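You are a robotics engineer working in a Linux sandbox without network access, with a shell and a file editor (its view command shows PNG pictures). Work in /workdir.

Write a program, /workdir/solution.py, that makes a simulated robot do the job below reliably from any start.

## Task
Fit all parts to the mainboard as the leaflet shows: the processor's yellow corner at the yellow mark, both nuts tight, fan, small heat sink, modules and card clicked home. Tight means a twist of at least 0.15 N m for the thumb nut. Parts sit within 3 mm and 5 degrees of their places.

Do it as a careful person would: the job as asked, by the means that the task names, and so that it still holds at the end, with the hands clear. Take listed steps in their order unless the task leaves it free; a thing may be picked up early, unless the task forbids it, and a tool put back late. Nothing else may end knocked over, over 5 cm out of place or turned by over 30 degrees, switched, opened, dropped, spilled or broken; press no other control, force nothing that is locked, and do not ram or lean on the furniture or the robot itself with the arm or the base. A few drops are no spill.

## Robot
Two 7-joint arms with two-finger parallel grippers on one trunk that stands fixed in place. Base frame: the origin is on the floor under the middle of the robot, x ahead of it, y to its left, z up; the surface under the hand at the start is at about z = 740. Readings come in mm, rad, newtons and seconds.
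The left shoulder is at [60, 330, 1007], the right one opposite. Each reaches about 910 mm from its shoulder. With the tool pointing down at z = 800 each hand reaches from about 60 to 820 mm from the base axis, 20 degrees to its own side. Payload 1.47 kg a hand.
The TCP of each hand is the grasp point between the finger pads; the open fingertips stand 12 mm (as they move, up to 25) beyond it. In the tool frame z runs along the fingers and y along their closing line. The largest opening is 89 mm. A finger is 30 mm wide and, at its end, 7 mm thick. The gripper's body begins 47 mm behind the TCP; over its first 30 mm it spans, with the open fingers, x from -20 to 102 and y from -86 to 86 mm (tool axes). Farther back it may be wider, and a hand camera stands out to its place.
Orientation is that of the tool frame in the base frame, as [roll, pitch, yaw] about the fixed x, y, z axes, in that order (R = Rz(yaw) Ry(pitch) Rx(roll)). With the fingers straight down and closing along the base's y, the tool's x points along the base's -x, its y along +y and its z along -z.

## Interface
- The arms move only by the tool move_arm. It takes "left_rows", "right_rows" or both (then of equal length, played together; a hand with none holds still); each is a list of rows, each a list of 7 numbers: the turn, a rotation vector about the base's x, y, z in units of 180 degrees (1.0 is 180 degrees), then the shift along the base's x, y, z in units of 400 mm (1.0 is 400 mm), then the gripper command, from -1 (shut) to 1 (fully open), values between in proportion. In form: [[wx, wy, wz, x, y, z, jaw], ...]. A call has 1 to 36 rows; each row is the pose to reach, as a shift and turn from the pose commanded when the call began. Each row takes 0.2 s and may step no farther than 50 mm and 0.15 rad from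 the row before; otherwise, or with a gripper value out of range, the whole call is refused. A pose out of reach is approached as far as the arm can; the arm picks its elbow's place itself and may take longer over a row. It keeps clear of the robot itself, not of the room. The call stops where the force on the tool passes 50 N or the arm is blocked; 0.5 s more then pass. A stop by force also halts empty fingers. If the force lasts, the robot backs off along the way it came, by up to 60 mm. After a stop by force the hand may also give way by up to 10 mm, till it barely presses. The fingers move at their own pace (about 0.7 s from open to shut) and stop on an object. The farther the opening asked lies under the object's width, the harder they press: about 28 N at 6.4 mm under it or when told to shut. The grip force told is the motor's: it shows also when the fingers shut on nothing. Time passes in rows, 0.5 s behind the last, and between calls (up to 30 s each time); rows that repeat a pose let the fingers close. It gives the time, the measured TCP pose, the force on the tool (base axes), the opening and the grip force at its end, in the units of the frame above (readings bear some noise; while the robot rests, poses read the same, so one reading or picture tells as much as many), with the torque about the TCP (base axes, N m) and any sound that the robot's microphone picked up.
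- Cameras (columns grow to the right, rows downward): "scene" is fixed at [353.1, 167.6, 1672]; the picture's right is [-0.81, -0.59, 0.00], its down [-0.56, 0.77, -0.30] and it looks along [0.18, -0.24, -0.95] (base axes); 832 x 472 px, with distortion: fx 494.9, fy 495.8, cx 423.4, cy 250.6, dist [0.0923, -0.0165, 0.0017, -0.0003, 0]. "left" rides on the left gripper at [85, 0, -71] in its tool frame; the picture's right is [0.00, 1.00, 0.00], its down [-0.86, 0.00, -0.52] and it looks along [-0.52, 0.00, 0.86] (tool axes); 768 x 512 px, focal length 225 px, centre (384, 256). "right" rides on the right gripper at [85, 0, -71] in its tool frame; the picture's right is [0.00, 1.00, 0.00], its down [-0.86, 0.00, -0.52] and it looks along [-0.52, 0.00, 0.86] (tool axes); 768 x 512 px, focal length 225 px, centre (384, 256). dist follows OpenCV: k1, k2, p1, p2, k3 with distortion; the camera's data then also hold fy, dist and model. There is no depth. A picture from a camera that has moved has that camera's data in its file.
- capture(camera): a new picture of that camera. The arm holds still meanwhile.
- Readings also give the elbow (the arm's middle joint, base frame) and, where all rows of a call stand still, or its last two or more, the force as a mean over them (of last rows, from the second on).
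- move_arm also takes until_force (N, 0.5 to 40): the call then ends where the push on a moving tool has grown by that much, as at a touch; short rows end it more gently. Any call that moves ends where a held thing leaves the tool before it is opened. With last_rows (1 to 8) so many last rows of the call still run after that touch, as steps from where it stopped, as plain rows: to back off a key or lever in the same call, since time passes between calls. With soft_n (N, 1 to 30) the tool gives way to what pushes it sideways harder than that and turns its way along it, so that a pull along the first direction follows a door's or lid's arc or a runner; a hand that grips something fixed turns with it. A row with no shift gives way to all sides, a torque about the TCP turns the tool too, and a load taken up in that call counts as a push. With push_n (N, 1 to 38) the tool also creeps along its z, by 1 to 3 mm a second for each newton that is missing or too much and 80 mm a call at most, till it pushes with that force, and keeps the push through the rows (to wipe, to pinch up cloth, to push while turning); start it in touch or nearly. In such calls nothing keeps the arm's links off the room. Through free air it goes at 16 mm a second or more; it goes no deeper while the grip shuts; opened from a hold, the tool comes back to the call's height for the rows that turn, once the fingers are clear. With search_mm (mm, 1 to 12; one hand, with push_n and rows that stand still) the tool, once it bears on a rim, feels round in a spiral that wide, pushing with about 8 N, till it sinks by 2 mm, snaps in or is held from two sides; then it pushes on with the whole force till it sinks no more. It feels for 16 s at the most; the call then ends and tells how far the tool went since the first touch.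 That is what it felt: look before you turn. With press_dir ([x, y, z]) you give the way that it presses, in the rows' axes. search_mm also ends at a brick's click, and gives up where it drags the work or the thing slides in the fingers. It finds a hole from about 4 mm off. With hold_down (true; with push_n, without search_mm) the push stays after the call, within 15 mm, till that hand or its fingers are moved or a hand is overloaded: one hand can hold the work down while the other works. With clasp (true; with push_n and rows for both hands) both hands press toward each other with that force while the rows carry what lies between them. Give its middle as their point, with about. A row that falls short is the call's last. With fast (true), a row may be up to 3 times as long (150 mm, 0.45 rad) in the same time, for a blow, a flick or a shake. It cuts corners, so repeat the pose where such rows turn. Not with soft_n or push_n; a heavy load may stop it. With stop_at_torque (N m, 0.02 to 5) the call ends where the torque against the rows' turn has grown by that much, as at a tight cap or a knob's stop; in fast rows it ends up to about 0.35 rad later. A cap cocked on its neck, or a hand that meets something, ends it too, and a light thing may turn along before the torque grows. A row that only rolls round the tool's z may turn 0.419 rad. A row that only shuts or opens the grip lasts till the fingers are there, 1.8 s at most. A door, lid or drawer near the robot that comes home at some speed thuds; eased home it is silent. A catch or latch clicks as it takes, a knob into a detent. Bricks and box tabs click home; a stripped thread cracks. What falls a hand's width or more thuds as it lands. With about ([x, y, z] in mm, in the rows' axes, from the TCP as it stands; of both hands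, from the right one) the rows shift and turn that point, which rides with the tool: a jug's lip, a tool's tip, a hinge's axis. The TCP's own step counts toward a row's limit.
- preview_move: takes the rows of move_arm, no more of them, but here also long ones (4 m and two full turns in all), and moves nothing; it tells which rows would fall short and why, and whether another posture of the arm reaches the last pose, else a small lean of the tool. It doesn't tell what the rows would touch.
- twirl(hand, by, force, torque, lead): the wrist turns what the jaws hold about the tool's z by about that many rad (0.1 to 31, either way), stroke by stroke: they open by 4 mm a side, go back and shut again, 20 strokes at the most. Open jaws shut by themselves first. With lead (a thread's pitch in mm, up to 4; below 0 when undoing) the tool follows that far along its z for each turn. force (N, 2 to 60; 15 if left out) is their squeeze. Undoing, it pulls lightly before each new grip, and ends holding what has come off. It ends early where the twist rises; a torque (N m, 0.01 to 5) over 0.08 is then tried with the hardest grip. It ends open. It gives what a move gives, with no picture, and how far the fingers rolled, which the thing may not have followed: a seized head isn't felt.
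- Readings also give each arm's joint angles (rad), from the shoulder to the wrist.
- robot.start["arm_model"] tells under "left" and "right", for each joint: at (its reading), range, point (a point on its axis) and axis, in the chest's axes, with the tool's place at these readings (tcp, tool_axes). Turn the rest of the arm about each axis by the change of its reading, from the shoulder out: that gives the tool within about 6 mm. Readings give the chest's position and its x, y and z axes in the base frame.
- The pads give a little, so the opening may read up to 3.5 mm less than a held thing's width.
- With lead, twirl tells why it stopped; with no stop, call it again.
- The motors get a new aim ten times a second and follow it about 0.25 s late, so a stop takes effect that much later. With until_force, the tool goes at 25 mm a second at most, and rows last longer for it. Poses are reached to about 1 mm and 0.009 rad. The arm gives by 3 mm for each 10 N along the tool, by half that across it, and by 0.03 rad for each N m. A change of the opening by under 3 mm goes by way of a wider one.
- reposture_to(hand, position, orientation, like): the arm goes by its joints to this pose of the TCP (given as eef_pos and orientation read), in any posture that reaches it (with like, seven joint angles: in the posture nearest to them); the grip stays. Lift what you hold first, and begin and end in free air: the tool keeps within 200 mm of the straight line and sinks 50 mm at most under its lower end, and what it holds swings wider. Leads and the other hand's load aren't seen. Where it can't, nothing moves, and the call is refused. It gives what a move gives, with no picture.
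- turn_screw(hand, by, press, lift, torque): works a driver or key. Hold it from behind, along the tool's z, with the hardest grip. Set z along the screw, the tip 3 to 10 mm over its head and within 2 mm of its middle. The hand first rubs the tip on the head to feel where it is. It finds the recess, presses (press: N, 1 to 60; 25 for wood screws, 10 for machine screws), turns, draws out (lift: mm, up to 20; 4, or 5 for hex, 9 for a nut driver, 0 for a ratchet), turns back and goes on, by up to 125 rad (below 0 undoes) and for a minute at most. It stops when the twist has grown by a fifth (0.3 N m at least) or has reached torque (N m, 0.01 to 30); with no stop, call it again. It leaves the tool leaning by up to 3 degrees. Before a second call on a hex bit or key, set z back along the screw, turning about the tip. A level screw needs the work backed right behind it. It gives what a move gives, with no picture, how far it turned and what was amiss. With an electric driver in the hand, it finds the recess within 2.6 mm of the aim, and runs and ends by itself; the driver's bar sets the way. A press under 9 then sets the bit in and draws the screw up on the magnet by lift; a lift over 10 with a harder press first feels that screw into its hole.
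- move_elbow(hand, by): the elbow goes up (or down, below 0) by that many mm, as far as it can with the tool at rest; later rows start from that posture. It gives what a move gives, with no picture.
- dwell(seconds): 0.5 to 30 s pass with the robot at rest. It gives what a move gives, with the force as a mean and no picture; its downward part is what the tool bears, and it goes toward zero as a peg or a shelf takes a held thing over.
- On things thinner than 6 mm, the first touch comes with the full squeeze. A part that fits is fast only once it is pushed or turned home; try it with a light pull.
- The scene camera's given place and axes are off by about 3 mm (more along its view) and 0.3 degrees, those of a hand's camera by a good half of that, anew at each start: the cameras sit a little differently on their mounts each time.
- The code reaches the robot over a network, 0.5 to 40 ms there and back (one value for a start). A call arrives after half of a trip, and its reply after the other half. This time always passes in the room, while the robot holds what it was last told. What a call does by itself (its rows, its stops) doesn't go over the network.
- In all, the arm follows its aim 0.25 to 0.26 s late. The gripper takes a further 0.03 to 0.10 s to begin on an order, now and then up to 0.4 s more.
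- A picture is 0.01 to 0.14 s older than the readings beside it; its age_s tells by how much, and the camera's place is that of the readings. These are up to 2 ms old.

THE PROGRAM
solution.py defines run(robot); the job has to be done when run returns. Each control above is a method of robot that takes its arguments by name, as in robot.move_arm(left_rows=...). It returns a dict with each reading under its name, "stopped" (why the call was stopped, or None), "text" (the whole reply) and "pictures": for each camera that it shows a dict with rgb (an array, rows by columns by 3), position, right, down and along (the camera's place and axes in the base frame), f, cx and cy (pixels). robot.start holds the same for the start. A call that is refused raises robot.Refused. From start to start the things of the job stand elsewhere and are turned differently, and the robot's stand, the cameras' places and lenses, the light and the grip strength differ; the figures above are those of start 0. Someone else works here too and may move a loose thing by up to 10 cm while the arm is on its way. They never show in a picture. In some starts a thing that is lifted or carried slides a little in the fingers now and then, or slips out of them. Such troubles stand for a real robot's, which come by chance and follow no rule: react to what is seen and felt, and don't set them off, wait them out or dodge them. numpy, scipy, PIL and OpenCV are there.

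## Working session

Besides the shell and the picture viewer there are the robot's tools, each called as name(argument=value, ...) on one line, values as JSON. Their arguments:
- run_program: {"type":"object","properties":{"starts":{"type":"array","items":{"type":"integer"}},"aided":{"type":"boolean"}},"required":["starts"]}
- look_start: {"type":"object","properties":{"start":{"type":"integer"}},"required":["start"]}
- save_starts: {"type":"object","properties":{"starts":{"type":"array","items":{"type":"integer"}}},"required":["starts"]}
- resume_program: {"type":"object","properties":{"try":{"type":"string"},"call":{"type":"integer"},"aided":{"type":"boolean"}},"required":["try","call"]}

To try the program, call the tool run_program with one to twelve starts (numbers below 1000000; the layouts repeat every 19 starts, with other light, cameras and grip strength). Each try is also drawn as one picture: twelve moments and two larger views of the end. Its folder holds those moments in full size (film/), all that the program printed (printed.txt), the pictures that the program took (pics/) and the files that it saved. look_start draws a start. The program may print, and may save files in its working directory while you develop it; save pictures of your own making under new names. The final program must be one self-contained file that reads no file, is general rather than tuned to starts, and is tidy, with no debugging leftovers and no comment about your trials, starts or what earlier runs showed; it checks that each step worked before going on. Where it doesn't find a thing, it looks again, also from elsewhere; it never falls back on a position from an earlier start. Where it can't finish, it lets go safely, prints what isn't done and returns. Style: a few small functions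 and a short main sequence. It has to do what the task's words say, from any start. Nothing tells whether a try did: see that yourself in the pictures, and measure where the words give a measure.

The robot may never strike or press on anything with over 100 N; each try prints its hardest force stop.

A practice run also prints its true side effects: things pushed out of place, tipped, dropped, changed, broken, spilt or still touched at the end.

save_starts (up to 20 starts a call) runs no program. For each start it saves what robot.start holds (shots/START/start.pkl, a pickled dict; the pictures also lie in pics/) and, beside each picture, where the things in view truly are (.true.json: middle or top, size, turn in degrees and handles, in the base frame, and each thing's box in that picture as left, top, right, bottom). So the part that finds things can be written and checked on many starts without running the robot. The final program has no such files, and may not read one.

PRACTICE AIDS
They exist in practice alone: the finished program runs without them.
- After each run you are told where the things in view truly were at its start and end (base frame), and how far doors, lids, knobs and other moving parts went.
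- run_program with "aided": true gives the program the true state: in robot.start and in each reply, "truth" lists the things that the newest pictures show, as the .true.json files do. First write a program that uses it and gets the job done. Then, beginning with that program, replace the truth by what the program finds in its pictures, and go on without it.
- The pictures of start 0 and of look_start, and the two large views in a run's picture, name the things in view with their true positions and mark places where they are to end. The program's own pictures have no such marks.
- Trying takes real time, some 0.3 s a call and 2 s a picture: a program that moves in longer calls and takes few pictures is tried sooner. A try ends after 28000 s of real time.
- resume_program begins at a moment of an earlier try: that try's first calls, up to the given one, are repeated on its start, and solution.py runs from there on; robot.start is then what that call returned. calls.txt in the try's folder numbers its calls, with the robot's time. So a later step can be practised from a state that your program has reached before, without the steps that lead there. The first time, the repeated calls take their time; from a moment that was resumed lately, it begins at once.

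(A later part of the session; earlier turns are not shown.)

```bash
cd /workdir; cat src/a_head.py src/b_shape.py src/c_kit.py
```

```text
"""Assembles the mainboard kit in the order of its leaflet.

Every thing is described by a few convex solids.  The hand cameras find a thing
by matching its top view, then by fitting its edges.  Each part is picked up,
measured in the fingers, pressed home by force and checked before the next.
Lengths are in mm, angles in degrees unless said otherwise.
"""
import collections
import dataclasses
import functools
import itertools
import math

import cv2
import numpy as np
from scipy.spatial.transform import Rotation

TABLE_Z = 740.0


class Trouble(Exception):
    """A step did not work."""


class Lost(Trouble):
    """A part is not where it was thought to be."""


# ---------------------------------------------------------------- poses

def pose(x=0.0, y=0.0, z=0.0, yaw=0.0, pitch=0.0, roll=0.0):
    frame = np.eye(4)
    frame[:3, :3] = Rotation.from_euler("xyz", [roll, pitch, yaw], degrees=True).as_matrix()
    frame[:3, 3] = x, y, z
    return frame


def nudge(step):
    """The pose of a small shift (3 values) and rotation vector (3 values)."""
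    frame = np.eye(4)
    frame[:3, :3] = cv2.Rodrigues(np.radians(step[3:6]))[0]
    frame[:3, 3] = step[:3]
    return frame


def gap(a, b):
    """Shift and rotation vector from pose a to pose b, in a's axes."""
    between = inv(a) @ b
    return np.r_[between[:3, 3], Rotation.from_matrix(between[:3, :3]).as_rotvec(degrees=True)]


def moved(frame, points):
    return np.asarray(points, float) @ frame[:3, :3].T + frame[:3, 3]


def raised(frame, height):
    return pose(z=height) @ frame


def yaw_of(frame):
    return math.degrees(math.atan2(-frame[0, 1], frame[1, 1]))


def unit(vectors):
    return vectors / np.maximum(np.linalg.norm(vectors, axis=-1, keepdims=True), 1e-9)


inv, norm = np.linalg.inv, np.linalg.norm


# ---------------------------------------------------------------- shapes

GREY, WHITE, STEEL = (165, 165, 160), (220, 212, 190), (205, 203, 197)
ALLOY, FINS = (140, 138, 133), (145, 143, 138)
DARK, BLACK, PITCH = (64, 64, 63), (48, 47, 47), (30, 32, 31)
GREEN, MOSS, YELLOW, BROWN = (52, 100, 58), (58, 88, 60), (232, 188, 50), (100, 62, 40)
BRASS, GOLD = (120, 90, 36), (185, 142, 52)
RED, ORANGE = (175, 48, 42), (228, 122, 60)
BLUE, SKY, NAVY = (42, 70, 132), (52, 88, 160), (42, 58, 108)


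def prism(outline, low, high, colour, top=None):
    """A convex outline (anticlockwise) drawn out along z."""
    outline = np.array(outline, float)
    n = len(outline)
    corners = np.vstack([np.c_[outline, np.full(n, low)], np.c_[outline, np.full(n, high)]])
    sides = unit(np.roll(outline, -1, 0) - outline)
    normals = np.vstack([np.c_[sides[:, 1], -sides[:, 0], np.zeros(n)], [0, 0, -1], [0, 0, 1]])
    ring = [(i, (i + 1) % n) for i in range(n)]
    edges = ring + [(i + n, j + n) for i, j in ring] + [(i, i + n) for i in range(n)]
    return corners, normals, np.array(edges), [colour] * (n + 1) + [top or colour]


def box(x, y, half_x, half_y, low, high, colour, bevel=0.0):
    signs = [(1, -1), (1, 1), (-1, 1), (-1, -1)]
    outline = [(x + a * half_x, y + b * half_y) for a, b in signs]
    if bevel:
        outline = [(x + a * (half_x - bevel * cut), y + b * (half_y - bevel * (1 - cut)))
                   for a, b in signs for cut in ((1, 0) if a * b < 0 else (0, 1))]
    return prism(outline, low, high, colour)


def disc(x, y, radius, low, high, colour, sides=12, top=None):
    angles = np.arange(sides) * 2 * np.pi / sides
    radius *= 3 / (1 + 2 * math.cos(math.pi / sides))
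    return prism(np.c_[x + radius * np.cos(angles), y + radius * np.sin(angles)], low, high, colour, top)


class Shape:
    """Coloured convex solids in a thing's own frame, whose origin is under its middle."""

    def __init__(self, solids):
        corners, normals, edges, colours = zip(*solids)
        self.solids = list(solids)
        self.corners = np.vstack(corners)
        self.normals = np.vstack(normals)
        self.offsets = np.hstack([(c @ n.T).max(0) for c, n in zip(corners, normals)])
        firsts = np.cumsum([0] + [len(c) for c in corners])
        self.edges = np.vstack([e + first for e, first in zip(edges, firsts)])
        counts = [len(n) for n in normals]
        self.first_face = np.cumsum([0] + counts[:-1])
        self.owner = np.repeat(np.arange(len(counts)), counts)
        self.colours = np.vstack(colours).astype(float)
        self.low, self.high = self.corners.min(0), self.corners.max(0)
        self.middle = (self.low + self.high) / 2
        self.dots = np.vstack([np.linspace(a, b, int(norm(b - a) / 7) + 2)[:-1]
                               for a, b in self.corners[self.edges]] + [self.corners])

    def distance(self, points, enough):
        """How far the nearest of the points is from the solids, up to `enough`; below 0 if inside."""
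        points = points[((points > self.low - enough) & (points < self.high + enough)).all(1)]
        if not len(points):
            return enough
        return min(enough, np.maximum.reduceat(points @ self.normals.T - self.offsets, self.first_face, 1).min())

    def cast(self, frame, origin, rays):
        """Range and number of the face that each ray meets first."""
        origin, rays = moved(inv(frame), origin), rays @ frame[:3, :3]
        ranges, faces = np.full(len(rays), np.inf), np.zeros(len(rays), int)
        walls = (np.array([self.low, self.high])[:, None] - origin) / (rays + 1e-12)
        near = np.flatnonzero(walls.min(0).max(1) <= walls.max(0).min(1))
        for some in np.array_split(near, len(near) // 2000 + 1):
            slope = (rays[some] @ self.normals.T + 1e-9).astype(np.float32)
            reach = (self.offsets - self.normals @ origin).astype(np.float32) / slope
            enter = np.where(slope < 0, reach, -np.inf)
            first = np.maximum.reduceat(enter, self.first_face, 1)
            last = np.minimum.reduceat(np.where(slope > 0, reach, np.inf), self.first_face, 1)
            first[(first > last) | (first < 0)] = np.inf
            ranges[some] = first.min(1)
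            faces[some] = np.where(self.owner == first.argmin(1)[:, None], enter, -np.inf).argmax(1)
        return ranges, faces


def clearance(shape, frame, scene):
    """The least distance, up to 5, from a placed shape to a scene; below 0 if they overlap."""
    least = 5.0
    for other, other_frame in scene:
        between = inv(other_frame) @ frame
        least = shape.distance(moved(inv(between), other.dots), other.distance(moved(between, shape.dots), least))
        if least < 0:
            break
    return least


def render(scene, origin, rays):
    """Range and colour along rays through a scene, a list of (shape, pose)."""
    ranges, colours = np.full(len(rays), np.inf), np.tile(np.array(GREY, float), (len(rays), 1))
    for shape, frame in scene:
        new_ranges, faces = shape.cast(frame, origin, rays)
        nearer = new_ranges < ranges
        shaded = shape.colours * (0.55 + 0.45 * np.clip(shape.normals @ frame[2, :3], 0, 1))[:, None]
        ranges[nearer], colours[nearer] = new_ranges[nearer], shaded[faces[nearer]]
    return ranges, colours


# ---------------------------------------------------------------- the kit

def triangle(x, y, leg, height):
    return prism([(x, y), (x + leg, y), (x, y + leg)], height - 0.5, height, YELLOW)


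def both(values=(1,)):
    return [sign * value for value in values for sign in (-1, 1)]


def guides(x, y, half, leg, wall, high, colour):
    """Four angled guides at the corners of a square on the board."""
    return [box(x + a * (half - along / 2), y + b * (half - across / 2), along / 2, across / 2, 15.5, high, colour)
            for a in both() for b in both() for along, across in ((leg, wall), (wall, leg))]


BOARD = Shape(
    [box(0, 0, 89.4, 89.4, 0, 7.6, STEEL, 2), box(0, 0, 85, 85, 9.1, 15.5, GREEN, 1),
     box(0, 18, 26, 26, 15.5, 20, WHITE), triangle(-37.1, -19.1, 14.3, 15.7),
     box(-66, -15, 11, 11, 15.5, 17, DARK), box(62, -20, 9, 6.2, 15.5, 17, DARK),
     box(0, 72, 36.1, 4.25, 15.5, 26, BROWN), box(-68, 58, 12.8, 4.4, 15.5, 27, PITCH),
     box(68, 58, 15, 6.5, 15.5, 26, WHITE)]
    + [box(0, y, 70, 3.9, 15.5, 23.6, PITCH) for y in (-43, -67)]
    + [box(x, y, 1.5, 3.9, 23.6, 32, PITCH) for x in both([68.5]) for y in (-43, -67)]
    + [box(x, y, 1.8, 2.2, 15.5, 36, WHITE) for x in both([72]) for y in (-43, -67)]
    + guides(0, 18, 23.5, 13, 2.8, 27.2, WHITE) + guides(-66, -15, 15.5, 7.6, 2, 21.8, PITCH)
    + [disc(x, y, 3.1, 15.5, 26.5, PITCH, 6, STEEL)
       for x, y in [(x, 53) for x in range(-30, 31, 10)] + [(-75.5, 26), (-75.5, 36), (76, 6), (76, 16), (76, 26)]]
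    + [disc(x, y, 2.8, 15.5, 16.5, STEEL, 8) for x in both([79]) for y in both([79])]
    + [disc(x, 18, 4, 15.5, 28.5, BRASS, 6) for x in both([50])]
    + [disc(x, 18, 2.5, 28.5, 45, STEEL, 6) for x in both([50])])
PARTS_HOLDER = Shape(
    [box(0, 0, 50, 78, 0, 8, BLACK, 3), box(-24, -44, 13, 13, 8, 18, BLACK),
     box(-26, 8, 13.5, 4.9, 8, 17, BLACK), box(0, 54, 15.5, 6.5, 8, 17, BLACK)]
    + [disc(30, y, 1.9, 8, 18, BLACK, 4) for y in (-6, -52)])
CARD_HOLDER = Shape(
    [box(0, 0, 50, 78, 0, 8, BLACK, 3), box(35, 0, 4, 36, 8, 17, BLACK)]
    + [box(x, 0, 3.9, 70, 8, 15, BLACK) for x in (-35, 0)])
PROCESSOR = Shape(
    [box(0, 0, 20, 20, 2, 4, MOSS), box(0, 0, 18, 18, 0, 2, GOLD), triangle(-19.6, -19.6, 13.2, 4.2),
     prism([(15.8, -15.8), (15.8, 15.8), (-15.8, 15.8), (-15.8, -7.9), (-7.9, -15.8)], 4, 6.85, STEEL)])
LARGE_SINK = Shape(
    [box(0, 0, 26, 26, 0, 7, ALLOY), box(0, 0, 25, 25.8, 7, 7.1, DARK), box(0, 0, 58.2, 7.2, 4.6, 5.9, BLACK, 1)]
    + [box(x, 0, 0.5, 26, 7, 25.6, FINS) for x in np.linspace(-25.5, 25.5, 13)])
NUT = Shape([disc(0, 0, 10.8, 22.7, 32.5, DARK), disc(0, 0, 4.6, 3, 22.7, GOLD, 8), disc(0, 0, 6.2, 0, 3, GOLD, 8)])
FAN = Shape([box(0, 0, 25, 25, 0, 15, BLACK, 2), disc(0, 0, 10.9, 14, 15.1, YELLOW)])
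SMALL_SINK = Shape([box(0, 0, 13, 13, 0, 3, SKY), box(0, 0, 13, 13, 3, 18, BLUE)])
FLASH = Shape([box(0, 0, 13.6, 3.5, 12, 38, ORANGE), box(0, 0, 12, 3, 0, 12, BLACK),
               box(0, 0, 11.4, 3.6, 18, 32, WHITE)])
CELL = Shape([disc(0, 0, 10, -1.5, 1.5, STEEL, 16)])
CARD = Shape([box(0, 0, 45.8, 0.8, 12.5, 58.5, NAVY), box(0, 0, 33, 0.8, 0, 12.5, GOLD),
              box(0, -3.1, 13, 2.3, 21, 44.3, BRASS)])
MEMORY = Shape([box(0, 0, 61.6, 3, 9.7, 32.2, RED), box(0, 0, 66.5, 0.8, 6, 30.5, GREEN), box(0, 0, 66.5, 0.8, 0, 6, GOLD),
                box(-31, -2.8, 24, 0.3, 13, 30, WHITE)])


@dataclasses.dataclass(eq=False)
class Thing:
    """Something of the job.  Its place is kept relative to its base: a holder, a hand or the board."""
    name: str
    shape: Shape
    base: object = None
    place: np.ndarray = None
    period: int = 360       # it looks and fits the same after this turn
    ribs: float = 0         # pitch of a pattern along x that can mislead a fit

    @property
    def frame(self):
        return self.place if self.base is None else self.base.frame @ self.place

    @property
    def known(self):
        return self.place is not None and getattr(self.base, "known", True)

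    def alike(self, frame):
        """The poses that cannot be told from this one."""
        return [frame @ pose(yaw=turn) for turn in range(0, 360, self.period)]

    def put(self, frame, base=None):
        self.base, self.place = base, frame if base is None else inv(base.frame) @ frame


@dataclasses.dataclass(eq=False)
class Part(Thing):
    seat: np.ndarray = None   # its pose on the board
    pinches: tuple = ()       # closing axes, middle and half sizes of the blocks that the fingers can grip
    fastening: str = "click"
    push: float = 4           # the force that brings it home, N
    entry: float = 12         # height over the seat where it may first touch the board
    release: float = 0        # height over the seat where the hand has to let go of it
    slotted: bool = False     # whether it stands in a long slot
    fallen: bool = False      # whether it may lie any way up
    home: tuple = None

    def __post_init__(self):
        self.home = self.base, self.place


def kit():
    """The board, the holders, and the parts in the order of the leaflet."""
    board, rack, stand = Thing("mainboard", BOARD), Thing("parts holder", PARTS_HOLDER), Thing("card holder", CARD_HOLDER)
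    parts = [Part("processor", PROCESSOR, rack, pose(-24, -44, 18), seat=pose(0, 18, 20), fastening="press", push=10,
                  release=8.4, pinches=(("xy", (0, 0, 3), (20, 20, 1)), ("z", (0, 0, 3.4), (14, 14, 3.4)))),
             Part("large heat sink", LARGE_SINK, period=180, ribs=4.25, seat=pose(0, 18, 26.8), fastening="rest", entry=16,
                  pinches=(("y", (0, 0, 13), (26, 26, 12.6)), ("x", (0, 0, 16.6), (26, 26, 9))))]
    parts += [Part(f"{which} thumb nut", NUT, rack, pose(30, y, 8), period=30, seat=pose(x, 18, 32.7), fastening="screw",
                   entry=14, release=4.9, pinches=(("y", (0, 0, 27.6), (1, 10.8, 4.9)), ("y", (0, 0, 13), (1, 4.6, 9)),
                                                   ("y", (0, 0, 1.5), (1, 6.2, 1.5)), ("z", (0, 0, 16.25), (4, 4, 16.25))))
              for which, y, x in (("first", -6, 50), ("second", -52, -50))]
    parts += [Part("fan", FAN, period=90, seat=pose(0, 18, 51.5), push=10, entry=8,
                   pinches=(("y", (0, 0, 7.5), (23, 25, 7.5)), ("z", (0, 0, 7.5), (24, 24, 7.5)))),
              Part("small heat sink", SMALL_SINK, period=90, seat=pose(-66, -15, 16.8), push=10, entry=6,
                   pinches=(("y", (0, 0, 9), (13, 13, 9)), ("z", (0, 0, 9), (13, 13, 9)))),
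              Part("flash module", FLASH, rack, pose(0, 54, 8), period=180, seat=pose(68, 58, 17), push=15,
                   pinches=(("y", (0, 0, 25), (13.6, 3.5, 13)), ("x", (0, 0, 25), (13.6, 3.5, 13)),
                            ("z", (0, 0, 19), (12, 3, 19)))),
              Part("clock cell", CELL, rack, pose(-26, 8, 18, roll=90), period=45, seat=pose(-68, 58, 26.6, roll=90),
                   fastening="rest", release=0.6, pinches=(("z", (0, 0, 0), (7, 7, 1.5)), ("y", (0, 0, 0), (1, 10, 1.5)))),
              Part("video card", CARD, stand, pose(35, 0, 8, 90, 0, 2), seat=pose(0, 72, 16.8), push=21, slotted=True,
                   pinches=(("y", (0, -2.3, 32.6), (13, 3.1, 11.6)), ("y", (0, 0, 35.5), (45, 0.8, 23)),
                            ("z", (0, 0, 29.25), (33, 0.8, 29.25))))]
    parts += [Part(f"{which} memory module", MEMORY, stand, pose(x, 0, 8, 90, 0, 2), seat=pose(0, y, 17), push=21, entry=16, slotted=True,
                   pinches=(("y", (0, 0, 21), (61, 3.2, 11.2)), ("z", (0, 0, 16.1), (61, 0.8, 16.1))))
              for which, x, y in (("first", 0, -43), ("second", -35, -67))]
    return board, [rack, stand], parts
```

```bash
cd /workdir; cat src/d_fit.py src/e_search.py src/e_tumble.py
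```

```text
# ---------------------------------------------------------------- seeing

OPPONENT = np.array([[1 / 3, 1 / 3, 1 / 3], [1, -1, 0], [0.5, 0.5, -1]])
CLAW = (255, 0, 255)


def fingertip(width):
    """How far the fingertips stand beyond the TCP at an opening."""
    return 55 * math.sqrt(1 - ((width - 18) / 110) ** 2) - 30


@functools.cache
def hand_shape(width):
    """Fingers, links, body and camera in the tool frame."""
    tip, half = fingertip(width), width / 2
    solids = [box(7, 0, 30, 50, -77, -45, CLAW), box(0, 0, 50, 55, -220, -77, CLAW),
              box(84, 0, 22, 30, -110, -47, CLAW)]
    finger = [(0, 0), (7, 0), (13, -30), (0, -37)]
    link = [(13, -30), (42, -58), (42, -90), (10, -90), (3, -37)]
    for side, outline in itertools.product((1, -1), (finger, link)):
        outline = [(side * (half + y), tip + z) for y, z in outline][::-side]
        corners, normals, edges, colour = prism(outline, -15.5, 15.5, CLAW)
        solids.append((corners[:, [2, 0, 1]], normals[:, [2, 0, 1]], edges, colour))
    return Shape(solids)


class View:
    """One picture of a hand camera, with the camera's pose and the hand that hides part of it."""

    def __init__(self, picture, arm):
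        self.image = (picture["rgb"] * arm.gain).astype(np.float32)
        self.hand, self.camera = arm.frame, arm.frame @ arm.mount
        self.focal, self.centre = picture["f"], np.array([picture["cx"], picture["cy"]]) - 0.5
        self.hidden = [(hand_shape(round(arm.width)), arm.frame)]

    def clear(self):
        """For each block of 4 x 4 pixels, whether the hand leaves it free."""
        pixels = grid_over(np.array([(2, 2), self.image.shape[1::-1]]), 4)
        ranges = render(self.hidden, self.camera[:3, 3], self.rays(pixels.reshape(-1, 2)))[0]
        return np.isinf(ranges).reshape(pixels.shape[:2])

    def project(self, points, camera=None):
        local = moved(inv(self.camera if camera is None else camera), points)
        return self.focal * local[..., :2] / np.maximum(local[..., 2:], 1.0) + self.centre

    def rays(self, pixels):
        flat = (pixels - self.centre) / self.focal
        return unit(np.c_[flat, np.ones(len(flat))]) @ self.camera[:3, :3].T

    def inside(self, pixels):
        return ((pixels > 6) & (pixels < np.array(self.image.shape[1::-1]) - 7)).all(-1)

    def sample(self, pixels):
        return cv2.remap(self.image, pixels.astype(np.float32), None, cv2.INTER_LINEAR)

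    def colours(self, points):
        """The colours at a table of points in the room, and which of the points are in sight."""
        pixels = self.project(points)
        seen = self.inside(pixels)
        seen[seen] = self.clear[tuple(pixels[seen].T.astype(int) // 4)]
        return self.sample(pixels), seen


def rarity(kinds):
    """Weights that let a few samples of one kind count beside many of another."""
    _, group, counts = np.unique(np.round(kinds), axis=0, return_inverse=True, return_counts=True)
    return (counts[group] + 4.0) ** -0.5


def visible_edges(shape, frame, view, others, limit=500):
    """Points on the shape's edges where the view should show a clear change of colour."""
    ends = shape.corners[shape.edges]
    seen = view.project(moved(frame, ends))
    lengths = np.minimum(norm(seen[:, 1] - seen[:, 0], axis=1), 600)
    counts = np.round(lengths / max(3.0, lengths.sum() / (6 * limit))).astype(int)
    edge = np.repeat(np.arange(len(ends)), counts)
    share = (np.arange(len(edge)) - np.repeat(np.cumsum(counts) - counts, counts) + 0.5) / counts[edge]
    points = ends[edge, 0] + share[:, None] * (ends[edge, 1] - ends[edge, 0])
    placed = moved(frame, points)
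    pixels = view.project(placed)
    across = unit(seen[edge, 1] - seen[edge, 0]) @ [[0, 1], [-1, 0]]
    scene, eye = [(shape, frame)] + others + view.hidden, view.camera[:3, 3]
    keep = view.inside(pixels)
    keep[keep] = render(scene, eye, view.rays(pixels[keep]))[0] > norm(placed[keep] - eye, axis=1) - 0.4
    points, pixels, across, edge = points[keep], pixels[keep], across[keep], edge[keep]
    a, b, c, d = (render(scene, eye, view.rays(pixels + s * across))[1] for s in (-1.6, -0.2, 0.2, 1.6))
    change, wide = (c - b) @ OPPONENT.T, (d - a) @ OPPONENT.T
    keep = (norm(change, axis=1) > 22) & (norm(wide - change, axis=1) < 0.5 * norm(change, axis=1))
    keep &= (a[:, 1] > 0) & (d[:, 1] > 0)
    kinds = np.c_[change / 30, abs(unit(ends[edge, 1] - ends[edge, 0]))][keep]
    return points[keep], across[keep], change[keep], rarity(kinds)


def edge_evidence(view, pixels, across, change, reach):
    """How strongly each expected change shows, at each half pixel along `across`."""
    steps = np.arange(-reach - 1, reach + 1.1, 0.5)
    line = pixels[:, None] + steps[:, None] * across[:, None]
    along = across[:, None] @ [[0, 1], [-1, 0]]
    profile = sum(view.sample(line + s * along) for s in (-1, 0, 1)) @ OPPONENT.T / 3
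    slope = profile[:, 4:] - profile[:, :-4] + profile[:, 3:-1] - profile[:, 1:-3]
    evidence = np.maximum((slope * unit(change)[:, None]).sum(2), 0)
    evidence *= (evidence / (norm(slope, axis=2) + 1e-6)) ** 2
    return evidence / np.maximum(8, 0.18 * norm(change, axis=1))[:, None]


def edge_peaks(evidence, reach):
    """For each half pixel, the offset and strength (up to 1) of the edge that is nearest to it."""
    before, top, after = evidence[:, :-2], evidence[:, 1:-1], evidence[:, 2:]
    steps = np.arange(-reach + 0.5, reach, 0.5)
    offsets = steps + 0.25 * (after - before) / np.maximum(2 * top - before - after, 1e-6)
    strength = np.minimum(top / 4, 1) * ((top >= before) & (top > after) & (top > 1))
    nearest = (strength[:, None] / (1 + np.square(steps - steps[:, None]) / 2)).argmax(2)
    return np.take_along_axis(offsets, nearest, 1), np.take_along_axis(strength, nearest, 1)


def settle(predict, edges, views, slack, reach):
    """The small step that lays predict(step) on the pictures' edges, and the share that it meets."""
    slack, start = np.array(slack, float), predict(np.zeros(len(slack)))
    offsets, strength = edge_peaks(np.vstack([edge_evidence(view, p, e[1], e[2], reach)
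                                              for view, p, e in zip(views, start, edges)]), reach)
    start, across = np.vstack(start), np.vstack([e[1] for e in edges])
    weights, rows = np.hstack([e[3] for e in edges]), np.arange(len(start))
    slopes = np.array([((np.vstack(predict(d)) - start) * across).sum(1) / 0.05
                       for d in 0.05 * np.eye(len(slack))]).T

    def misses(steps):
        shifts = steps @ slopes.T
        cells = np.clip(np.round(2 * (shifts + reach) - 1).astype(int), 0, offsets.shape[1] - 1)
        return offsets[rows, cells] - shifts, strength[rows, cells]

    steps, dice = np.zeros((1, len(slack))), np.random.default_rng(0)
    spread = np.minimum(slack, reach / np.maximum(abs(slopes).max(0), 1e-6))
    scans = np.vstack([share * np.diag(spread) for share in np.linspace(-1, 1, 41)])
    for blur in (2.0, 1.4, 1.0) if reach > 3 else ():
        scatter = spread * dice.normal(0, 0.4, (600, len(slack)))
        steps = np.vstack([steps, steps[0] + scans, dice.choice(steps, len(scatter)) + scatter])
        miss, strong = misses(steps)
        merit = strong / (1 + np.square(miss / blur)) @ weights / weights.sum()
        steps, spread = steps[np.argsort(0.02 * np.square(steps / slack).sum(1) - merit)[:25]], spread / 2.5
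    step = steps[0]
    for scale in np.geomspace(1.5, 0.4, 8):
        miss, strong = misses(step)
        weight = weights / weights.mean() * (strong > 0) / (1 + np.square(miss / scale)) ** 2
        stiffness = slopes.T @ (slopes * weight[:, None]) + np.diag(2 / np.square(slack))
        step = np.linalg.solve(stiffness, slopes.T @ (weight * (miss + slopes @ step)))
    return step, ((strong > 0) & (abs(miss) < 1)) @ weights / weights.sum()


ON_TABLE = (8, 8, 0.001, 0.001, 0.001, 8)


def fit(shape, frame, views, others=(), slack=ON_TABLE, reaches=(14, 10, 2.5)):
    """The shape's pose refined on the views, and the share of its edges that they confirm."""
    score = 0.0
    for reach in reaches:
        edges = [visible_edges(shape, frame, view, list(others)) for view in views]
        used = [(view, e) for view, e in zip(views, edges) if len(e[0]) >= 8]
        if not used:
            return frame, 0.0
        step, score = settle(lambda s: [v.project(moved(frame @ nudge(s), e[0])) for v, e in used],
                             [e for _, e in used], [v for v, _ in used], slack, reach)
        frame = frame @ nudge(step)
    return frame, score


TABLE_AREA = np.array([[330.0, -440.0], [920.0, 440.0]])


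def tones(colours):
    """Colours as brightness and hue, scaled so that 1 is a clear difference."""
    parts = colours @ OPPONENT.T.astype(np.float32)
    level, hue = parts[..., :1] + 30, parts[..., 1:]
    return np.concatenate([2 * np.log(level), 5 * hue / (level + norm(hue, axis=-1, keepdims=True))], -1)


def match(a, b):
    return np.exp(-0.7 * np.square(a - b).sum(-1))


def grid_over(area, step):
    return np.stack(np.meshgrid(*(np.arange(a, b, step) for a, b in area.T), indexing="ij"), -1)


def lifted(points, height):
    return np.concatenate([points, np.full((*points.shape[:-1], 1), height)], -1)


def table_gain(view):
    """The factors that bring the bare table in a picture to its plain grey."""
    colours, seen = view.colours(lifted(grid_over(np.array([[420, -220], [780, 220]]), 6), TABLE_Z))
    colours = colours[seen & (np.ptp(colours, axis=-1) < 0.25 * colours.mean(-1))]
    bright = np.argsort(colours.sum(1))[len(colours) // 2:len(colours) * 9 // 10]
    return GREY / np.median(colours[bright], 0)


def candidates(group, views, area, period=360, count=4, step=3.0):
    """The poses on the table where a group of shapes, seen from above, best matches the views."""
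    corners = np.vstack([moved(frame, shape.corners) for shape, frame in group])[:, :2]
    extent = np.array([corners.min(0) - 7, corners.max(0) + 7])
    spots = grid_over(extent, math.sqrt(np.ptp(extent, axis=0).prod() / 600)).reshape(-1, 2)
    ranges, colours = render(group, np.array([0, 0, 1e4]), unit(lifted(spots, -1e4)))
    heights = np.round(np.maximum(1e4 - ranges, 0) / 4) * 4
    exposed = (heights - heights[:, None] < 8 + 0.8 * norm(spots - spots[:, None], axis=-1)).all(1)
    spots, heights, colours = spots[exposed], heights[exposed], colours[exposed]
    kinds, kind = np.unique(np.c_[heights, colours], axis=0, return_inverse=True)
    grid, pad = grid_over(area, step), int(norm(spots, axis=1).max() / step) + 2
    fields = []
    for height in np.unique(heights):
        pictured, seen = zip(*(view.colours(lifted(grid, TABLE_Z + height)) for view in views))
        pictured, seen = tones(np.array(pictured)), np.array(seen)
        for colour in kinds[kinds[:, 0] == height, 1:]:
            field = ((match(pictured, tones(colour)) * seen).sum(0) + 0.1) / (seen.sum(0) + 0.5)
            fields.append(np.pad(field.astype(np.float32), pad))
    yaws, weights = np.arange(0, period, min(10, 200 // pad)), rarity(colours)
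    inner = (colours != GREY).any(1).astype(int)
    weights = (weights / np.bincount(inner, weights)[inner]).tolist()
    scores = np.zeros((len(yaws), 2, *grid.shape[:2]), np.float32)
    for score, yaw in zip(scores, yaws):
        cells = np.round(spots @ pose(yaw=yaw)[:2, :2].T / step).astype(int) + pad
        for (i, j), k, half, weight in zip(cells, kind, inner, weights):
            score[half] += weight * fields[k][i:i + grid.shape[0], j:j + grid.shape[1]]
    scores = scores[:, 0] * scores[:, 1] ** 2
    found = []
    for _ in range(count):
        turn, i, j = np.unravel_index(scores.argmax(), scores.shape)
        found.append((pose(*grid[i, j], TABLE_Z, yaws[turn]), float(scores[turn, i, j])))
        alike = abs((yaws - yaws[turn] + period / 2) % period - period / 2) < 50
        scores[alike[:, None, None] & (norm(grid - grid[i, j], axis=-1) < 10 + pad)] = 0
    return found


def likeness(shape, frame, views, others=()):
    """How well the colours in the views agree with the shape, where it should be in sight."""
    total = worth = 0.0
    for view in views:
        corners = view.project(moved(frame, shape.corners))
        extent = np.clip([corners.min(0), corners.max(0) + 1], 0, view.image.shape[1::-1])
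        pixels = grid_over(extent, max(1, math.sqrt(np.ptp(extent, axis=0).prod() / 1500))).reshape(-1, 2)
        eye, rays = view.camera[:3, 3], view.rays(pixels)
        ranges, colours = render([(shape, frame)], eye, rays)
        front = view.inside(pixels) & (ranges < render(list(others) + view.hidden, eye, rays)[0])
        if front.sum() > 10:
            agree = match(tones(view.sample(pixels[None, front])[0]), tones(colours[front]))
            weights = rarity(colours[front])
            total, worth = total + agree @ weights, worth + weights.sum()
    return total / (worth + 1)


# ---------------------------------------------------------------- finding what has fallen

TURNS = Rotation.create_group("O").as_matrix()


@functools.cache
def skin(shape):
    """Points spread over the outside of a shape, about its middle; and their faces."""
    dice, points, faces = np.random.default_rng(0), [], []
    for eye in 1e3 * unit(dice.normal(size=(200, 3))):
        rays = unit(shape.middle + dice.uniform(-0.5, 0.5, (400, 3)) * np.ptp(shape.corners) - eye)
        ranges, face = shape.cast(np.eye(4), eye, rays)
        hit = np.isfinite(ranges)
        points, faces = points + [eye + rays[hit] * ranges[hit, None]], faces + [face[hit]]
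    order = dice.permutation(sum(map(len, faces)))
    return (np.vstack(points) - shape.middle)[order].astype(np.float32), np.hstack(faces)[order]


def usualness(image, plain):
    """How well a scene, rendered at half size and then lit like the picture, explains each pixel."""
    small, lit = cv2.pyrDown(image), plain.copy()
    for colour in (GREY, GREEN, BLACK, WHITE):
        here = (plain == colour).all(-1)
        trust = np.zeros(here.shape, np.float32)
        for _ in range(4):
            trust[here] = match(tones(small[here]), tones(lit[here])) ** 2 + 1e-3
            lit[here] = cv2.blur(trust[..., None] * small, (21, 21))[here] / cv2.blur(trust, (21, 21))[here, None]
    seen, lit = tones(image), tones(lit).repeat(2, 0).repeat(2, 1)
    errors = np.min([np.square(seen - np.roll(lit, shift, (0, 1))) @ np.ones(3, np.float32)
                     for shift in itertools.product((-2, 0, 2), repeat=2)], 0)
    return 0.8 * np.exp(-12 * errors) + 0.6 * np.exp(-0.7 * errors)


def likelihoods(image, palette):
    """How well each colour, in shade, light or glare, explains each pixel.  Fins are told by their grain too."""
    seen, blurred = tones(image), tones(cv2.blur(image, (5, 5)))
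    grain = cv2.blur(abs(cv2.Laplacian(cv2.GaussianBlur(seen[..., 0], (0, 0), 0.8), -1)), (3, 3))
    grain = 1 - np.exp(-np.square(grain / 0.05))
    textures = {SKY: (seen, 1 - 0.7 * grain), **dict.fromkeys((BLUE, FINS), (blurred, 0.3 + 2 * cv2.blur(grain, (7, 7)) ** 2))}
    fields = []
    for colour in palette.astype(np.float32):
        pixels, texture = textures.get(tuple(colour), (seen, 1))
        fields.append(texture * np.max([share * match(pixels, tones(light * colour + glare))
                                        for light, glare, share in ((0.85, 0, 1), (0.6, 0, 0.7), (0.85, 50, 0.7))], 0))
    return np.array(fields, np.float32)


class Witness:
    """For each pixel of a view: how much better each colour of a shape explains it than the known scene does."""

    def __init__(self, view, scene, shape):
        self.view, self.shape, size = view, shape, np.array(view.image.shape[:2]) // 2
        eye, rays = view.camera[:3, 3], view.rays(2 * np.indices(size)[::-1].reshape(2, -1).T + 0.5)
        ranges, plain = render(scene + view.hidden, eye, rays)
        self.spots = eye + rays * np.minimum(ranges, (TABLE_Z - eye[2]) / np.minimum(rays[:, 2], -0.01))[:, None]
        self.ranges, plain = ranges.reshape(size), plain.reshape(*size, 3).astype(np.float32)
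        self.free = cv2.erode((plain[..., 1] > 0).astype(np.uint8), np.ones((5, 5)), borderValue=0)
        palette, self.kinds = np.unique(shape.colours, axis=0, return_inverse=True)
        self.fields = np.log((likelihoods(view.image, palette) + 0.05) / (usualness(view.image, plain) + 0.05))

    def odd_spots(self, area, dice):
        """Places in an area where the view shows the shape's colours but should not."""
        odds = cv2.blur(np.maximum(self.fields.max(0)[::2, ::2], 0) * self.free, (5, 5)).ravel().astype(float) ** 2
        odds = odds * ((self.spots[:, :2] > area[0]) & (self.spots[:, :2] < area[1])).all(1) + 1e-9
        return self.spots[dice.choice(len(odds), 5000, p=odds / odds.sum())]

    def dismiss(self, spot):
        """Stops speaking for a place where the shape turned out not to be."""
        pixels = np.indices(self.free.shape)[::-1].transpose(1, 2, 0) * 2
        radius = 25 * self.view.focal / norm(spot - self.view.camera[:3, 3])
        self.free[norm(pixels - self.view.project(spot), axis=-1) < radius] = 0

    def support(self, turns, middles, detail):
        """How strongly the view speaks for each of many poses of the shape."""
        points, faces = (values[:detail] for values in skin(self.shape))
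        camera, normals = self.view.camera, self.shape.normals[faces].astype(np.float32)
        turns = (camera[:3, :3].T @ turns).astype(np.float32)
        local = turns @ points.T + moved(inv(camera), middles)[..., None].astype(np.float32)
        ranges = norm(local, axis=1)
        facing = np.maximum(-(turns @ normals.T * local).sum(1) / ranges, 0)
        column, row = (np.clip(self.view.focal * local[:, k] / np.maximum(local[:, 2], 1) + self.view.centre[k] + 0.5,
                               0, self.fields.shape[2 - k] - 1).astype(int) for k in (0, 1))
        coarse = row // 2, column // 2
        odds = np.where(ranges < self.ranges[coarse] + 3, self.fields[self.kinds[faces], row, column], -0.4)
        return np.where(self.free[coarse], odds * facing, -0.2 * facing).mean(1)


def tumbled(shape, witnesses, area, wobble=1):
    """The likeliest poses of a shape that lies any way up in an area; flat if wobble is 0."""
    dice, corners, size = np.random.default_rng(len(witnesses)), shape.corners - shape.middle, shape.high - shape.low

    def merits(turns, middles, detail):
        middles[:, 2] = np.maximum(middles[:, 2], TABLE_Z - (turns[:, 2] @ corners.T).min(1))
        return sum(witness.support(turns, middles, detail) for witness in witnesses) / len(witnesses)

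    def scatter(count, spread):
        return Rotation.from_rotvec(dice.normal(size=(count, 3)) * spread).as_matrix()

    def survivors(turns, middles, scores, count):
        """The best poses that lie apart, and the very best turned over in the ways that fill the same room."""
        chosen = []
        while len(chosen) < count and scores.max() > -np.inf:
            chosen.append(scores.argmax())
            offsets = (turns - turns[chosen[-1]]) * size / 2, (middles - middles[chosen[-1]])[..., None]
            scores = np.where(norm(np.concatenate(offsets, 2), axis=(1, 2)) < 10, -np.inf, scores)
        flips = turns[chosen[0]] @ TURNS[(abs(abs(TURNS) @ size - size) < 10).all(1)]
        return np.vstack([turns[chosen], flips]), middles[chosen + chosen[:1] * len(flips)]

    middles = np.vstack([witness.odd_spots(area, dice) for witness in witnesses])
    count = len(middles)
    turns = scatter(count, (0, 0, 9)) @ scatter(count, wobble * dice.choice([0.02, 0.4], (count, 1))) @ dice.choice(TURNS, count)
    middles -= (turns @ dice.choice(skin(shape)[0], count)[..., None])[..., 0] * (1, 1, 0)
    middles[:, 2] -= (turns[:, 2] @ corners.T).min(1)
    scores = merits(turns, middles, 100)
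    for count, detail, spreads in ((80, 150, (6, 5, 4, 3, 3)), (30, 300, (4, 3, 2, 2, 1.5)), (12, 900, (2, 1.5, 1, 1, 0.7, 0.5))):
        turns, middles = survivors(turns, middles, scores, count)
        for spread in spreads:
            steps = spread * np.tile(np.linspace(0, 1, 40) ** 0.7, len(turns))[:, None]
            swings = np.maximum(wobble, abs(turns[:, 2])) * 2 / np.hypot(np.roll(size, 1), np.roll(size, 2))
            turns = turns.repeat(40, 0) @ scatter(len(steps), steps * swings.repeat(40, 0))
            middles = middles.repeat(40, 0) + steps * dice.normal(size=(len(steps), 3))
            scores = merits(turns, middles, detail)
            best = scores.reshape(-1, 40).argmax(1) + np.arange(0, len(steps), 40)
            turns, middles, scores = turns[best], middles[best], scores[best]
    turns, middles = survivors(turns, middles, merits(turns, middles, 4000), 3)
    frames = np.tile(np.eye(4), (len(turns), 1, 1))
    frames[:, :3, :3], frames[:, :3, 3] = turns, middles - turns @ shape.middle
    return frames


def merit_of(frame, witnesses):
    return np.mean([w.support(frame[None, :3, :3], moved(frame, w.shape.middle[None]), 4000) for w in witnesses])
```

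```bash
cd /workdir; cat src/f_arm.py src/g_bench.py
```

```text
# ---------------------------------------------------------------- arms

DOWN = pose(yaw=180, roll=180)
LENS = pose(85, 0, -71) @ pose(pitch=-31.15) @ pose(yaw=90)
WRIST_LENGTH, WRIST_OFFSET, FULL_STRETCH = 247.0, 76.0, 644.0
TWIST_RANGE = (-140, 160)
TRAVEL_Z = TABLE_Z + 95
RESTING_JOINTS = [0, -0.45, 0, 2.45, 0, 1.1, 0]


def in_axes(frames, vectors):
    """The x, y and z parts of vectors in the axes of frames."""
    return np.einsum("...ji,...j->i...", frames[..., :3, :3], vectors)


def tilt_of(hands):
    return np.degrees(np.arccos(np.clip(-hands[..., 2, 2], -1, 1)))


class Arm:
    """One arm: its readings, its moves and its camera."""

    def __init__(self, robot, name):
        self.robot, self.name, self.side = robot, name, 1 if name == "left" else -1
        self.shoulder = np.add(robot.start["chest position"], robot.start["arm_model"][name]["point"][0])
        self.mount, self.gain = LENS, np.ones(3)
        self.held, self.span, self.clicked = None, 0.0, False
        self.read(robot.start)
        self.aim, self.opening = self.frame, min(self.width, 89.0)

    def read(self, reply):
        self.frame = pose(*reply[self.name + "_eef_pos"], *np.degrees(reply[self.name + "_orientation"])[::-1])
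        self.force = np.array(reply.get(self.name + "_mean force", reply[self.name + "_ft_force"]))
        self.torque = np.array(reply[self.name + "_torque"])
        self.width = reply[self.name + "_gripper_width"]
        self.joints = reply[self.name + "_joint angles"]
        self.stopped = reply["stopped"] or ""
        self.clicked |= "snap" in str(reply.get("heard"))

    def bearing(self, frame):
        x, y = frame[:2, 3] - self.shoulder[:2]
        return math.degrees(math.atan2(y, x))

    def twist(self, hands):
        """How far the wrist is turned from its middle, where the camera is on the far side."""
        forearm = unit((hands[..., :3, 3] - self.shoulder) * (1, 1, 0)) - (0, 0, 0.6)
        x, y, _ = in_axes(hands, forearm)
        return self.side * np.degrees(np.arctan2(y, x))

    def stretch(self, hands):
        """The distance from shoulder to wrist that a pose needs."""
        x, y, z = in_axes(hands, self.shoulder - hands[..., :3, 3])
        return np.hypot(np.hypot(x, y) - WRIST_OFFSET, z + WRIST_LENGTH)

    def strain(self, hands):
        """How awkward poses are for the arm; infinite where it cannot take them."""
        stretch, twist = self.stretch(hands), self.twist(hands)
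        possible = (stretch < FULL_STRETCH + 8) & (TWIST_RANGE[0] < twist) & (twist < TWIST_RANGE[1])
        return np.where(possible, np.maximum(stretch - FULL_STRETCH + 12, 0) / 2 + stretch / 200 + (twist / 130) ** 2, np.inf)

    def upright(self, x, y, z, twist):
        """A pose with the fingers straight down."""
        return pose(x, y, z, self.bearing(pose(x, y)) + self.side * twist - 180) @ DOWN

    def within_reach(self, frame, limit=FULL_STRETCH):
        """The pose, leaned toward the shoulder about its lowest point if it is too far away."""
        tip = self.held.place if self.held else pose(z=20)
        pivot = pose(*(frame @ tip)[:3, 3], self.bearing(frame))
        for lean in np.arange(0, 45, 0.25):
            leaned = pivot @ pose(pitch=-lean) @ inv(pivot) @ frame
            if self.stretch(leaned) <= limit:
                break
        return leaned

    def route(self, start, goal, step):
        """Poses on the line between two poses, with the wrist turning the way that it can."""
        roll = self.side * (self.twist(start) - self.twist(goal))
        rest = gap(start, goal @ pose(yaw=-roll))[3:]
        shift = goal[:3, 3] - start[:3, 3]
        count = max(1, math.ceil(max(norm(shift) / step, (norm(rest[:2]) + abs(rest[2] + roll)) / 7)))
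        frames = []
        for share in np.arange(1, count + 1) / count:
            frame = start @ nudge(np.r_[0, 0, 0, share * rest]) @ pose(yaw=share * roll)
            frame[:3, 3] = start[:3, 3] + share * shift
            frames.append(frame)
        return frames

    def follow(self, frames, **options):
        """Runs through the poses; returns whether the call ran to its end."""
        rows = []
        for frame in frames[:36]:
            turn = Rotation.from_matrix(frame[:3, :3] @ self.aim[:3, :3].T).as_rotvec() / np.pi
            rows.append([*turn.tolist(), *((frame - self.aim)[:3, 3] / 400).tolist(), self.opening / 44.5 - 1])
        self.read(self.robot.move_arm(**{self.name + "_rows": rows}, **options))
        stopped, self.aim = self.stopped, frames[len(rows) - 1]
        if not stopped and norm((self.aim - self.frame)[:3, 3]) > 2 and norm(self.force) < 3:
            self.read(self.robot.dwell(seconds=0.5))
        error = gap(self.aim, self.frame)
        self.aim = self.frame if stopped or norm(error[:3]) > 3 else self.aim @ nudge(0.4 * error)
        trace(self, frames, options)
        self.check_hold(stopped)
        if stopped or len(frames) <= 36:
            return not stopped
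        return norm(error) < 30 and self.follow(self.route(self.aim, frames[36], 40) + frames[37:], **options)

    def check_hold(self, stopped=""):
        if self.held and (self.width < self.span / 2 or "left the tool" in stopped):
            part = self.release()
            self.jaws(self.span + 10)
            raise Lost(f"the {part.name} slipped out of the fingers")

    def release(self, base=None):
        part, self.held = self.held, None
        part.put(part.frame, base)
        return part

    def shift(self, x, y, z, **options):
        return self.follow([pose(x, y, z) @ self.aim], **options)

    def go(self, *goals, step=40, **options):
        """Moves in straight lines through the poses and comes to rest at the last."""
        frames = [self.aim]
        for goal in goals:
            frames += self.route(frames[-1], self.within_reach(goal), step)
        arrived = self.follow(frames[1:] + frames[-1:], **options)
        if not arrived and not options:
            raise Trouble(f"the {self.name} arm was stopped on its way")
        return arrived

    def cross(self, goal):
        """Goes up until the hand and what it holds pass over everything, across, and down to a pose."""
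        corners = hand_shape(0).corners
        if self.held:
            corners = np.vstack([corners, moved(self.held.place, self.held.shape.corners)])
        safe = TRAVEL_Z - min((corners @ frame[2, :3]).min() for frame in self.route(self.aim, goal, 40) + [self.aim])
        over = [self.within_reach(raised(frame, max(0, safe - frame[2, 3])), FULL_STRETCH - 15) for frame in (self.aim, goal)]
        self.go(*over, goal)

    def travel(self, goal):
        """Goes to a pose, keeping the elbow on top so that the shoulder stays clear of its stops."""
        if norm((goal - self.aim)[:2, 3]) < 15 and norm(gap(self.aim, goal)[3:]) < 10:
            return self.go(goal)
        if abs(self.joints[2]) > 0.6:
            self.read(self.robot.move_elbow(hand=self.name, by=150))
            note('elbow', np.array(self.joints), _T['t'], gap(self.aim, self.frame))
        self.cross(goal)
        if abs(self.joints[0]) > 2.6:
            note('RESULT untangle', np.array(self.joints))
            self.cross(self.resting())
            self.read(self.robot.reposture_to(hand=self.name, position=self.aim[:3, 3].tolist(), like=RESTING_JOINTS,
                                              orientation=Rotation.from_matrix(self.aim[:3, :3]).as_euler("xyz").tolist()))
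            self.cross(goal)

    def roll(self, angle, **options):
        """Turns the hand about its fingers, clockwise from behind."""
        shares = np.linspace(0, 1, int(abs(angle) / 23.2) + 2)[1:]
        return self.follow([self.aim @ pose(yaw=share * angle) for share in shares], **options)

    def unload(self, force=0.0):
        """Backs off until the hand presses down with no more than about this force."""
        for _ in range(5):
            excess = self.force - (0, 0, min(force, self.force[2]))
            if norm(excess) > 2.5:
                self.shift(*(excess * (0.08, 0.08, 0.3)))

    def jaws(self, opening):
        self.opening = min(opening, 89.0)
        self.follow([self.aim])

    def resting(self):
        return self.upright(400, 320 * self.side, TABLE_Z + 220, 0)

    def park(self):
        if norm((self.resting() - self.aim)[:3, 3]) > 10:
            self.travel(self.resting())

    def look(self):
        self.read(self.robot.dwell(seconds=0.5))
        self.check_hold()
        picture = self.robot.capture(camera=self.name)["pictures"][self.name]
        return View(picture, self)

    def look_at(self, x, y, height, twist):
        self.travel(self.within_reach(self.upright(x, y, TABLE_Z + height, twist), FULL_STRETCH - 25))
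        return self.look()


# ---------------------------------------------------------------- what is where

SURVEYS = [((600, 85, -70), (600, 145, 105)), ((480, 230, 0), (700, 160, 60)), ((450, 60, -110), (680, 60, 120))]
IN_SLOT, IN_HAND, LOOSE_IN_HAND = (1, 1, 0.5, 1, 1, 1), (0.05, 0.05, 5, 0.05, 0.05, 0.05), (2, 2, 3, 2, 2, 2)
LYING, MARGIN = (5, 5, 5, 8, 8, 8), np.array([[-20, -40], [25, 40]])
NEAR_SEAT = {"click": (2.5, 2.5, 8, 6, 6, 6), "press": (7, 7, 9, 15, 15, 20),
             "rest": (2.5, 2.5, 2.5, 5, 5, 30), "screw": (2, 2, 3, 5, 5, 30)}
SURE = 0.45


class Bench:
    """The two arms, and what is known about the things of the job."""

    def __init__(self, robot):
        self.arms = [Arm(robot, "right"), Arm(robot, "left")]
        self.board, holders, self.parts = kit()
        self.bases = [self.board, *holders]
        self.things = self.bases + self.parts
        self.area = None

    def scene(self, *without):
        return [(t.shape, t.frame) for t in self.things if t.known and t not in without]

    def use(self, arm):
        for other in self.arms:
            if other is not arm:
                other.park()

    def nearest_arm(self, frame):
        """Makes way for the arm that reaches a pose more easily, and returns it."""
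        arm = min(self.arms, key=lambda arm: arm.stretch(arm.upright(*frame[:3, 3], 0)))
        self.use(arm)
        return arm

    def in_seat(self, part):
        """Whether a part is so near its seat that no more than a push is needed."""
        errors = abs(np.array([gap(seat, part.frame) for seat in part.alike(self.board.frame @ part.seat)]))
        return (errors < NEAR_SEAT[part.fastening]).all(1).any()

    def judge(self, thing, frame, views, slack=ON_TABLE, reaches=(14, 10, 2.5)):
        """The thing's pose refined from a guess, and how sure the views make it."""
        carried = [t for t in self.things if t.base is thing]
        others = self.scene(thing, *carried) + [(t.shape, frame @ t.place) for t in carried]
        best = fit(thing.shape, frame, views, others, slack, reaches)
        while thing.ribs and slack[0] > thing.ribs:
            beside = [fit(thing.shape, best[0] @ pose(x), views, others, slack, (2.5,)) for x in both([thing.ribs])]
            if max(score for _, score in beside) < best[1] + 0.02:
                break
            best = max(beside, key=lambda found: found[1])
        like = likeness(thing.shape, best[0], views, others)
        note('judge', thing.name, desc(best[0]), 'moved', gap(frame, best[0]).round(1), f'edges {best[1]:.2f} like {like:.2f}')
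        return best[0], best[1] * min(1, like / 0.4)

    def confirm(self, thing, views, slack=ON_TABLE, reaches=(14, 10, 2.5)):
        """Whether the views show the thing about where it was; if so its pose is corrected."""
        frame, sure = self.judge(thing, thing.frame, views, slack, reaches)
        if sure > SURE:
            thing.put(frame, thing.base)
        note('   ', truth_of(thing))
        return sure > SURE

    def see(self, thing, arm, views):
        """Whether the views show a thing about where it was.  If not, it is looked for until it is found."""
        if not isinstance(thing, Part):
            return self.confirm(thing, views) or self.find_moved(thing, arm)
        if thing.base is not None and not self.see(thing.base, arm, views):
            return False
        slack = (IN_SLOT, (4, 2.5)) if thing.base or thing.fallen else ()
        return self.confirm(thing, views, *slack) or thing.fastening == "screw" and not thing.fallen or self.find_fallen(thing)

    def see_held(self, arm, views, slack, turns=(0,)):
        """Measures how far the held part has slid in the fingers, and which of these turns it has."""
        part = arm.held
        slack = np.sqrt(np.kron(np.eye(2), np.square(part.frame[:3, :3].T)) @ np.square(slack))
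        found = [self.judge(part, raised(part.frame @ pose(yaw=turn), -slide), views, slack, (6, 2.5)) + (slide,)
                 for turn in turns for slide in (0, 4)]
        frame, sure, _ = max(found, key=lambda f: f[1] - f[2] / 80)
        if sure > SURE:
            part.put(frame, arm)
        note('   held', truth_of(part))

    def search(self, thing, views, area):
        """Looks for a thing that stands on the table somewhere in an area."""
        group = [(thing.shape, np.eye(4))] + [(t.shape, t.place) for t in self.things if t.base is thing]
        found = [(*self.judge(thing, guess, views), merit)
                 for guess, merit in candidates(group, views, area, thing.period, 3)]
        frame, sure, _ = max(found, key=lambda f: f[1] * f[2])
        if sure > SURE - 0.05:
            thing.put(frame)
        return sure > SURE - 0.05

    def surveys(self):
        """Looks over the whole table from more and more places; yields all its views so far."""
        views = []
        for stations in SURVEYS:
            for arm in self.arms:
                self.use(arm)
                new = [arm.look_at(x, y * arm.side, 230, twist) for x, y, twist in stations]
                gain = np.mean([table_gain(view) for view in new], 0).astype(np.float32)
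                arm.gain = arm.gain * gain
                for view in new:
                    view.image *= gain
                views += new
            yield views

    def survey(self, wanted):
        for views in self.surveys():
            wanted = [thing for thing in wanted if not self.search(thing, views, TABLE_AREA)]
            if not wanted:
                return
        raise Trouble("not found: " + ", ".join(thing.name for thing in wanted))

    def calibrate(self, arm):
        """Corrects the camera's place on the hand, from the board seen with the hand turned three ways."""
        self.use(arm)
        views = [arm.look_at(*self.board.frame[:2, 3], 130, twist) for twist in (90, 0, -90)]
        frame, mount, others = self.board.frame, arm.mount, self.scene(self.board)
        for reach in (8, 6, 4, 2.5, 2.5):
            edges = [visible_edges(BOARD, frame, view, others) for view in views]
            step, score = settle(
                lambda s: [v.project(moved(frame @ pose(s[0], s[1], 0, s[2]), e[0]), v.camera @ nudge(s[3:]))
                           for v, e in zip(views, edges)], edges, views, (3, 3, 1, 2, 2, 2, 0.2, 0.2, 0.2), reach)
            frame, mount = frame @ pose(step[0], step[1], 0, step[2]), mount @ nudge(step[3:])
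            for view in views:
                view.camera = view.hand @ mount
        note('calibrate', arm.name, gap(LENS, mount), f'{score:.2f}', desc(frame))
        if score > 0.55:
            arm.mount = mount
            self.board.put(frame)
        return score > 0.55

    def get_bearings(self):
        for arm in self.arms:
            arm.roll(arm.side * math.degrees(arm.joints[6]))
        self.survey([thing for thing in self.things if thing.base is None])
        corners = np.vstack([moved(frame, shape.corners) for shape, frame in self.scene()])
        self.area = np.array([corners.min(0), corners.max(0)])[:, :2]
        for arm in self.arms[::-1]:
            if not self.calibrate(arm):
                self.find_moved(self.board, arm)
                self.calibrate(arm)

    def find_moved(self, thing, arm):
        """Finds a thing that has been pushed over the table, first near where it was."""
        note('RESULT find_moved', thing.name)
        spot = thing.frame[:2, 3]
        views = [arm.look_at(*spot, 190, twist) for twist in (-80, 80)]
        if not self.search(thing, views, spot + [[-160], [160]]):
            self.survey([thing])

    def look_round(self, frame, height):
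        """Three views of a place, from a hand that keeps off what stands behind the work."""
        arm, (x, y) = self.nearest_arm(frame), np.clip(frame[:2, 3], self.area[0], self.area[1] - (50, 0))
        return [arm.look_at(x, y, height, twist) for twist in sorted((-100, 0, 100), reverse=bool(arm.twist(arm.aim) > 0))]

    def usual_places(self, part, views):
        """How sure the views make it that a part is in its holder or its seat; with its pose and its base."""
        return [(*self.judge(part, base.frame @ place, views, IN_SLOT, (6, 2.5))[::-1], base)
                for base, place in (part.home, (self.board, part.seat)) if base is not None]

    def suspects(self, part, views, area):
        """Yields the poses in an area at which the views suggest a part, the likeliest first."""
        for sure, frame, _ in self.usual_places(part, views):
            if sure > 0.3:
                yield frame
        witnesses = [Witness(view, self.scene(part), part.shape) for view in views]
        for _ in range(3):
            frame = tumbled(part.shape, witnesses, area)[0]
            yield frame
            for witness in witnesses:
                witness.dismiss(moved(frame, part.shape.middle))

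    def examine(self, part, guess, views):
        """Whether close views show a part near a guess, lying any way up; if so its pose is corrected."""
        scene, spot = self.scene(part), moved(guess, part.shape.middle)
        witnesses = [Witness(view, scene, part.shape) for view in views]
        found = [(sure + 0.15 + merit_of(frame, witnesses), frame, base) for sure, frame, base in self.usual_places(part, views)
                 if sure > SURE and norm(moved(frame, part.shape.middle) - spot) < 30]
        for frame in [guess, *(f for wobble in (0, 1) for f in tumbled(part.shape, witnesses, spot[:2] + [[-30], [30]], wobble))]:
            frame, sure = self.judge(part, frame, views, LYING, (6, 4, 2.5))
            room, merit = clearance(part.shape, frame, scene), merit_of(frame, witnesses)
            if sure > SURE and room > -4 and merit > 0:
                found.append((sure + merit + 0.05 * min(0, room + 1), frame, None))
        if found:
            score, frame, base = max(found, key=lambda f: f[0])
            part.put(frame if base else self.judge(part, frame, views, LYING, (4, 2.5))[0], base)
            part.fallen = base is None
            note('RESULT found', part.name, desc(frame), f'{score:.2f}', getattr(base, 'name', ''), truth_of(part))
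        return bool(found)

    def find_fallen(self, part):
        """Finds a part that has been dropped or moved, first near where it was, then all over the table."""
        views, spot = self.look_round(part.frame, 190), part.frame[:2, 3]
        for base in self.bases:
            if norm(base.frame[:2, 3] - spot) < 200 and not self.confirm(base, views):
                self.search(base, views, base.frame[:2, 3] + [[-130], [130]])
        near = self.suspects(part, views, np.clip(spot + [[-170], [170]], *self.area + MARGIN))
        far = (frame for views in self.surveys() for frame in self.suspects(part, views[-4:], self.area + 2 * MARGIN))
        for guess in itertools.chain(near, far):
            if self.examine(part, guess, self.look_round(guess @ pose(*part.shape.middle), 110)):
                return
        raise Trouble(f"the {part.name} cannot be found")
```

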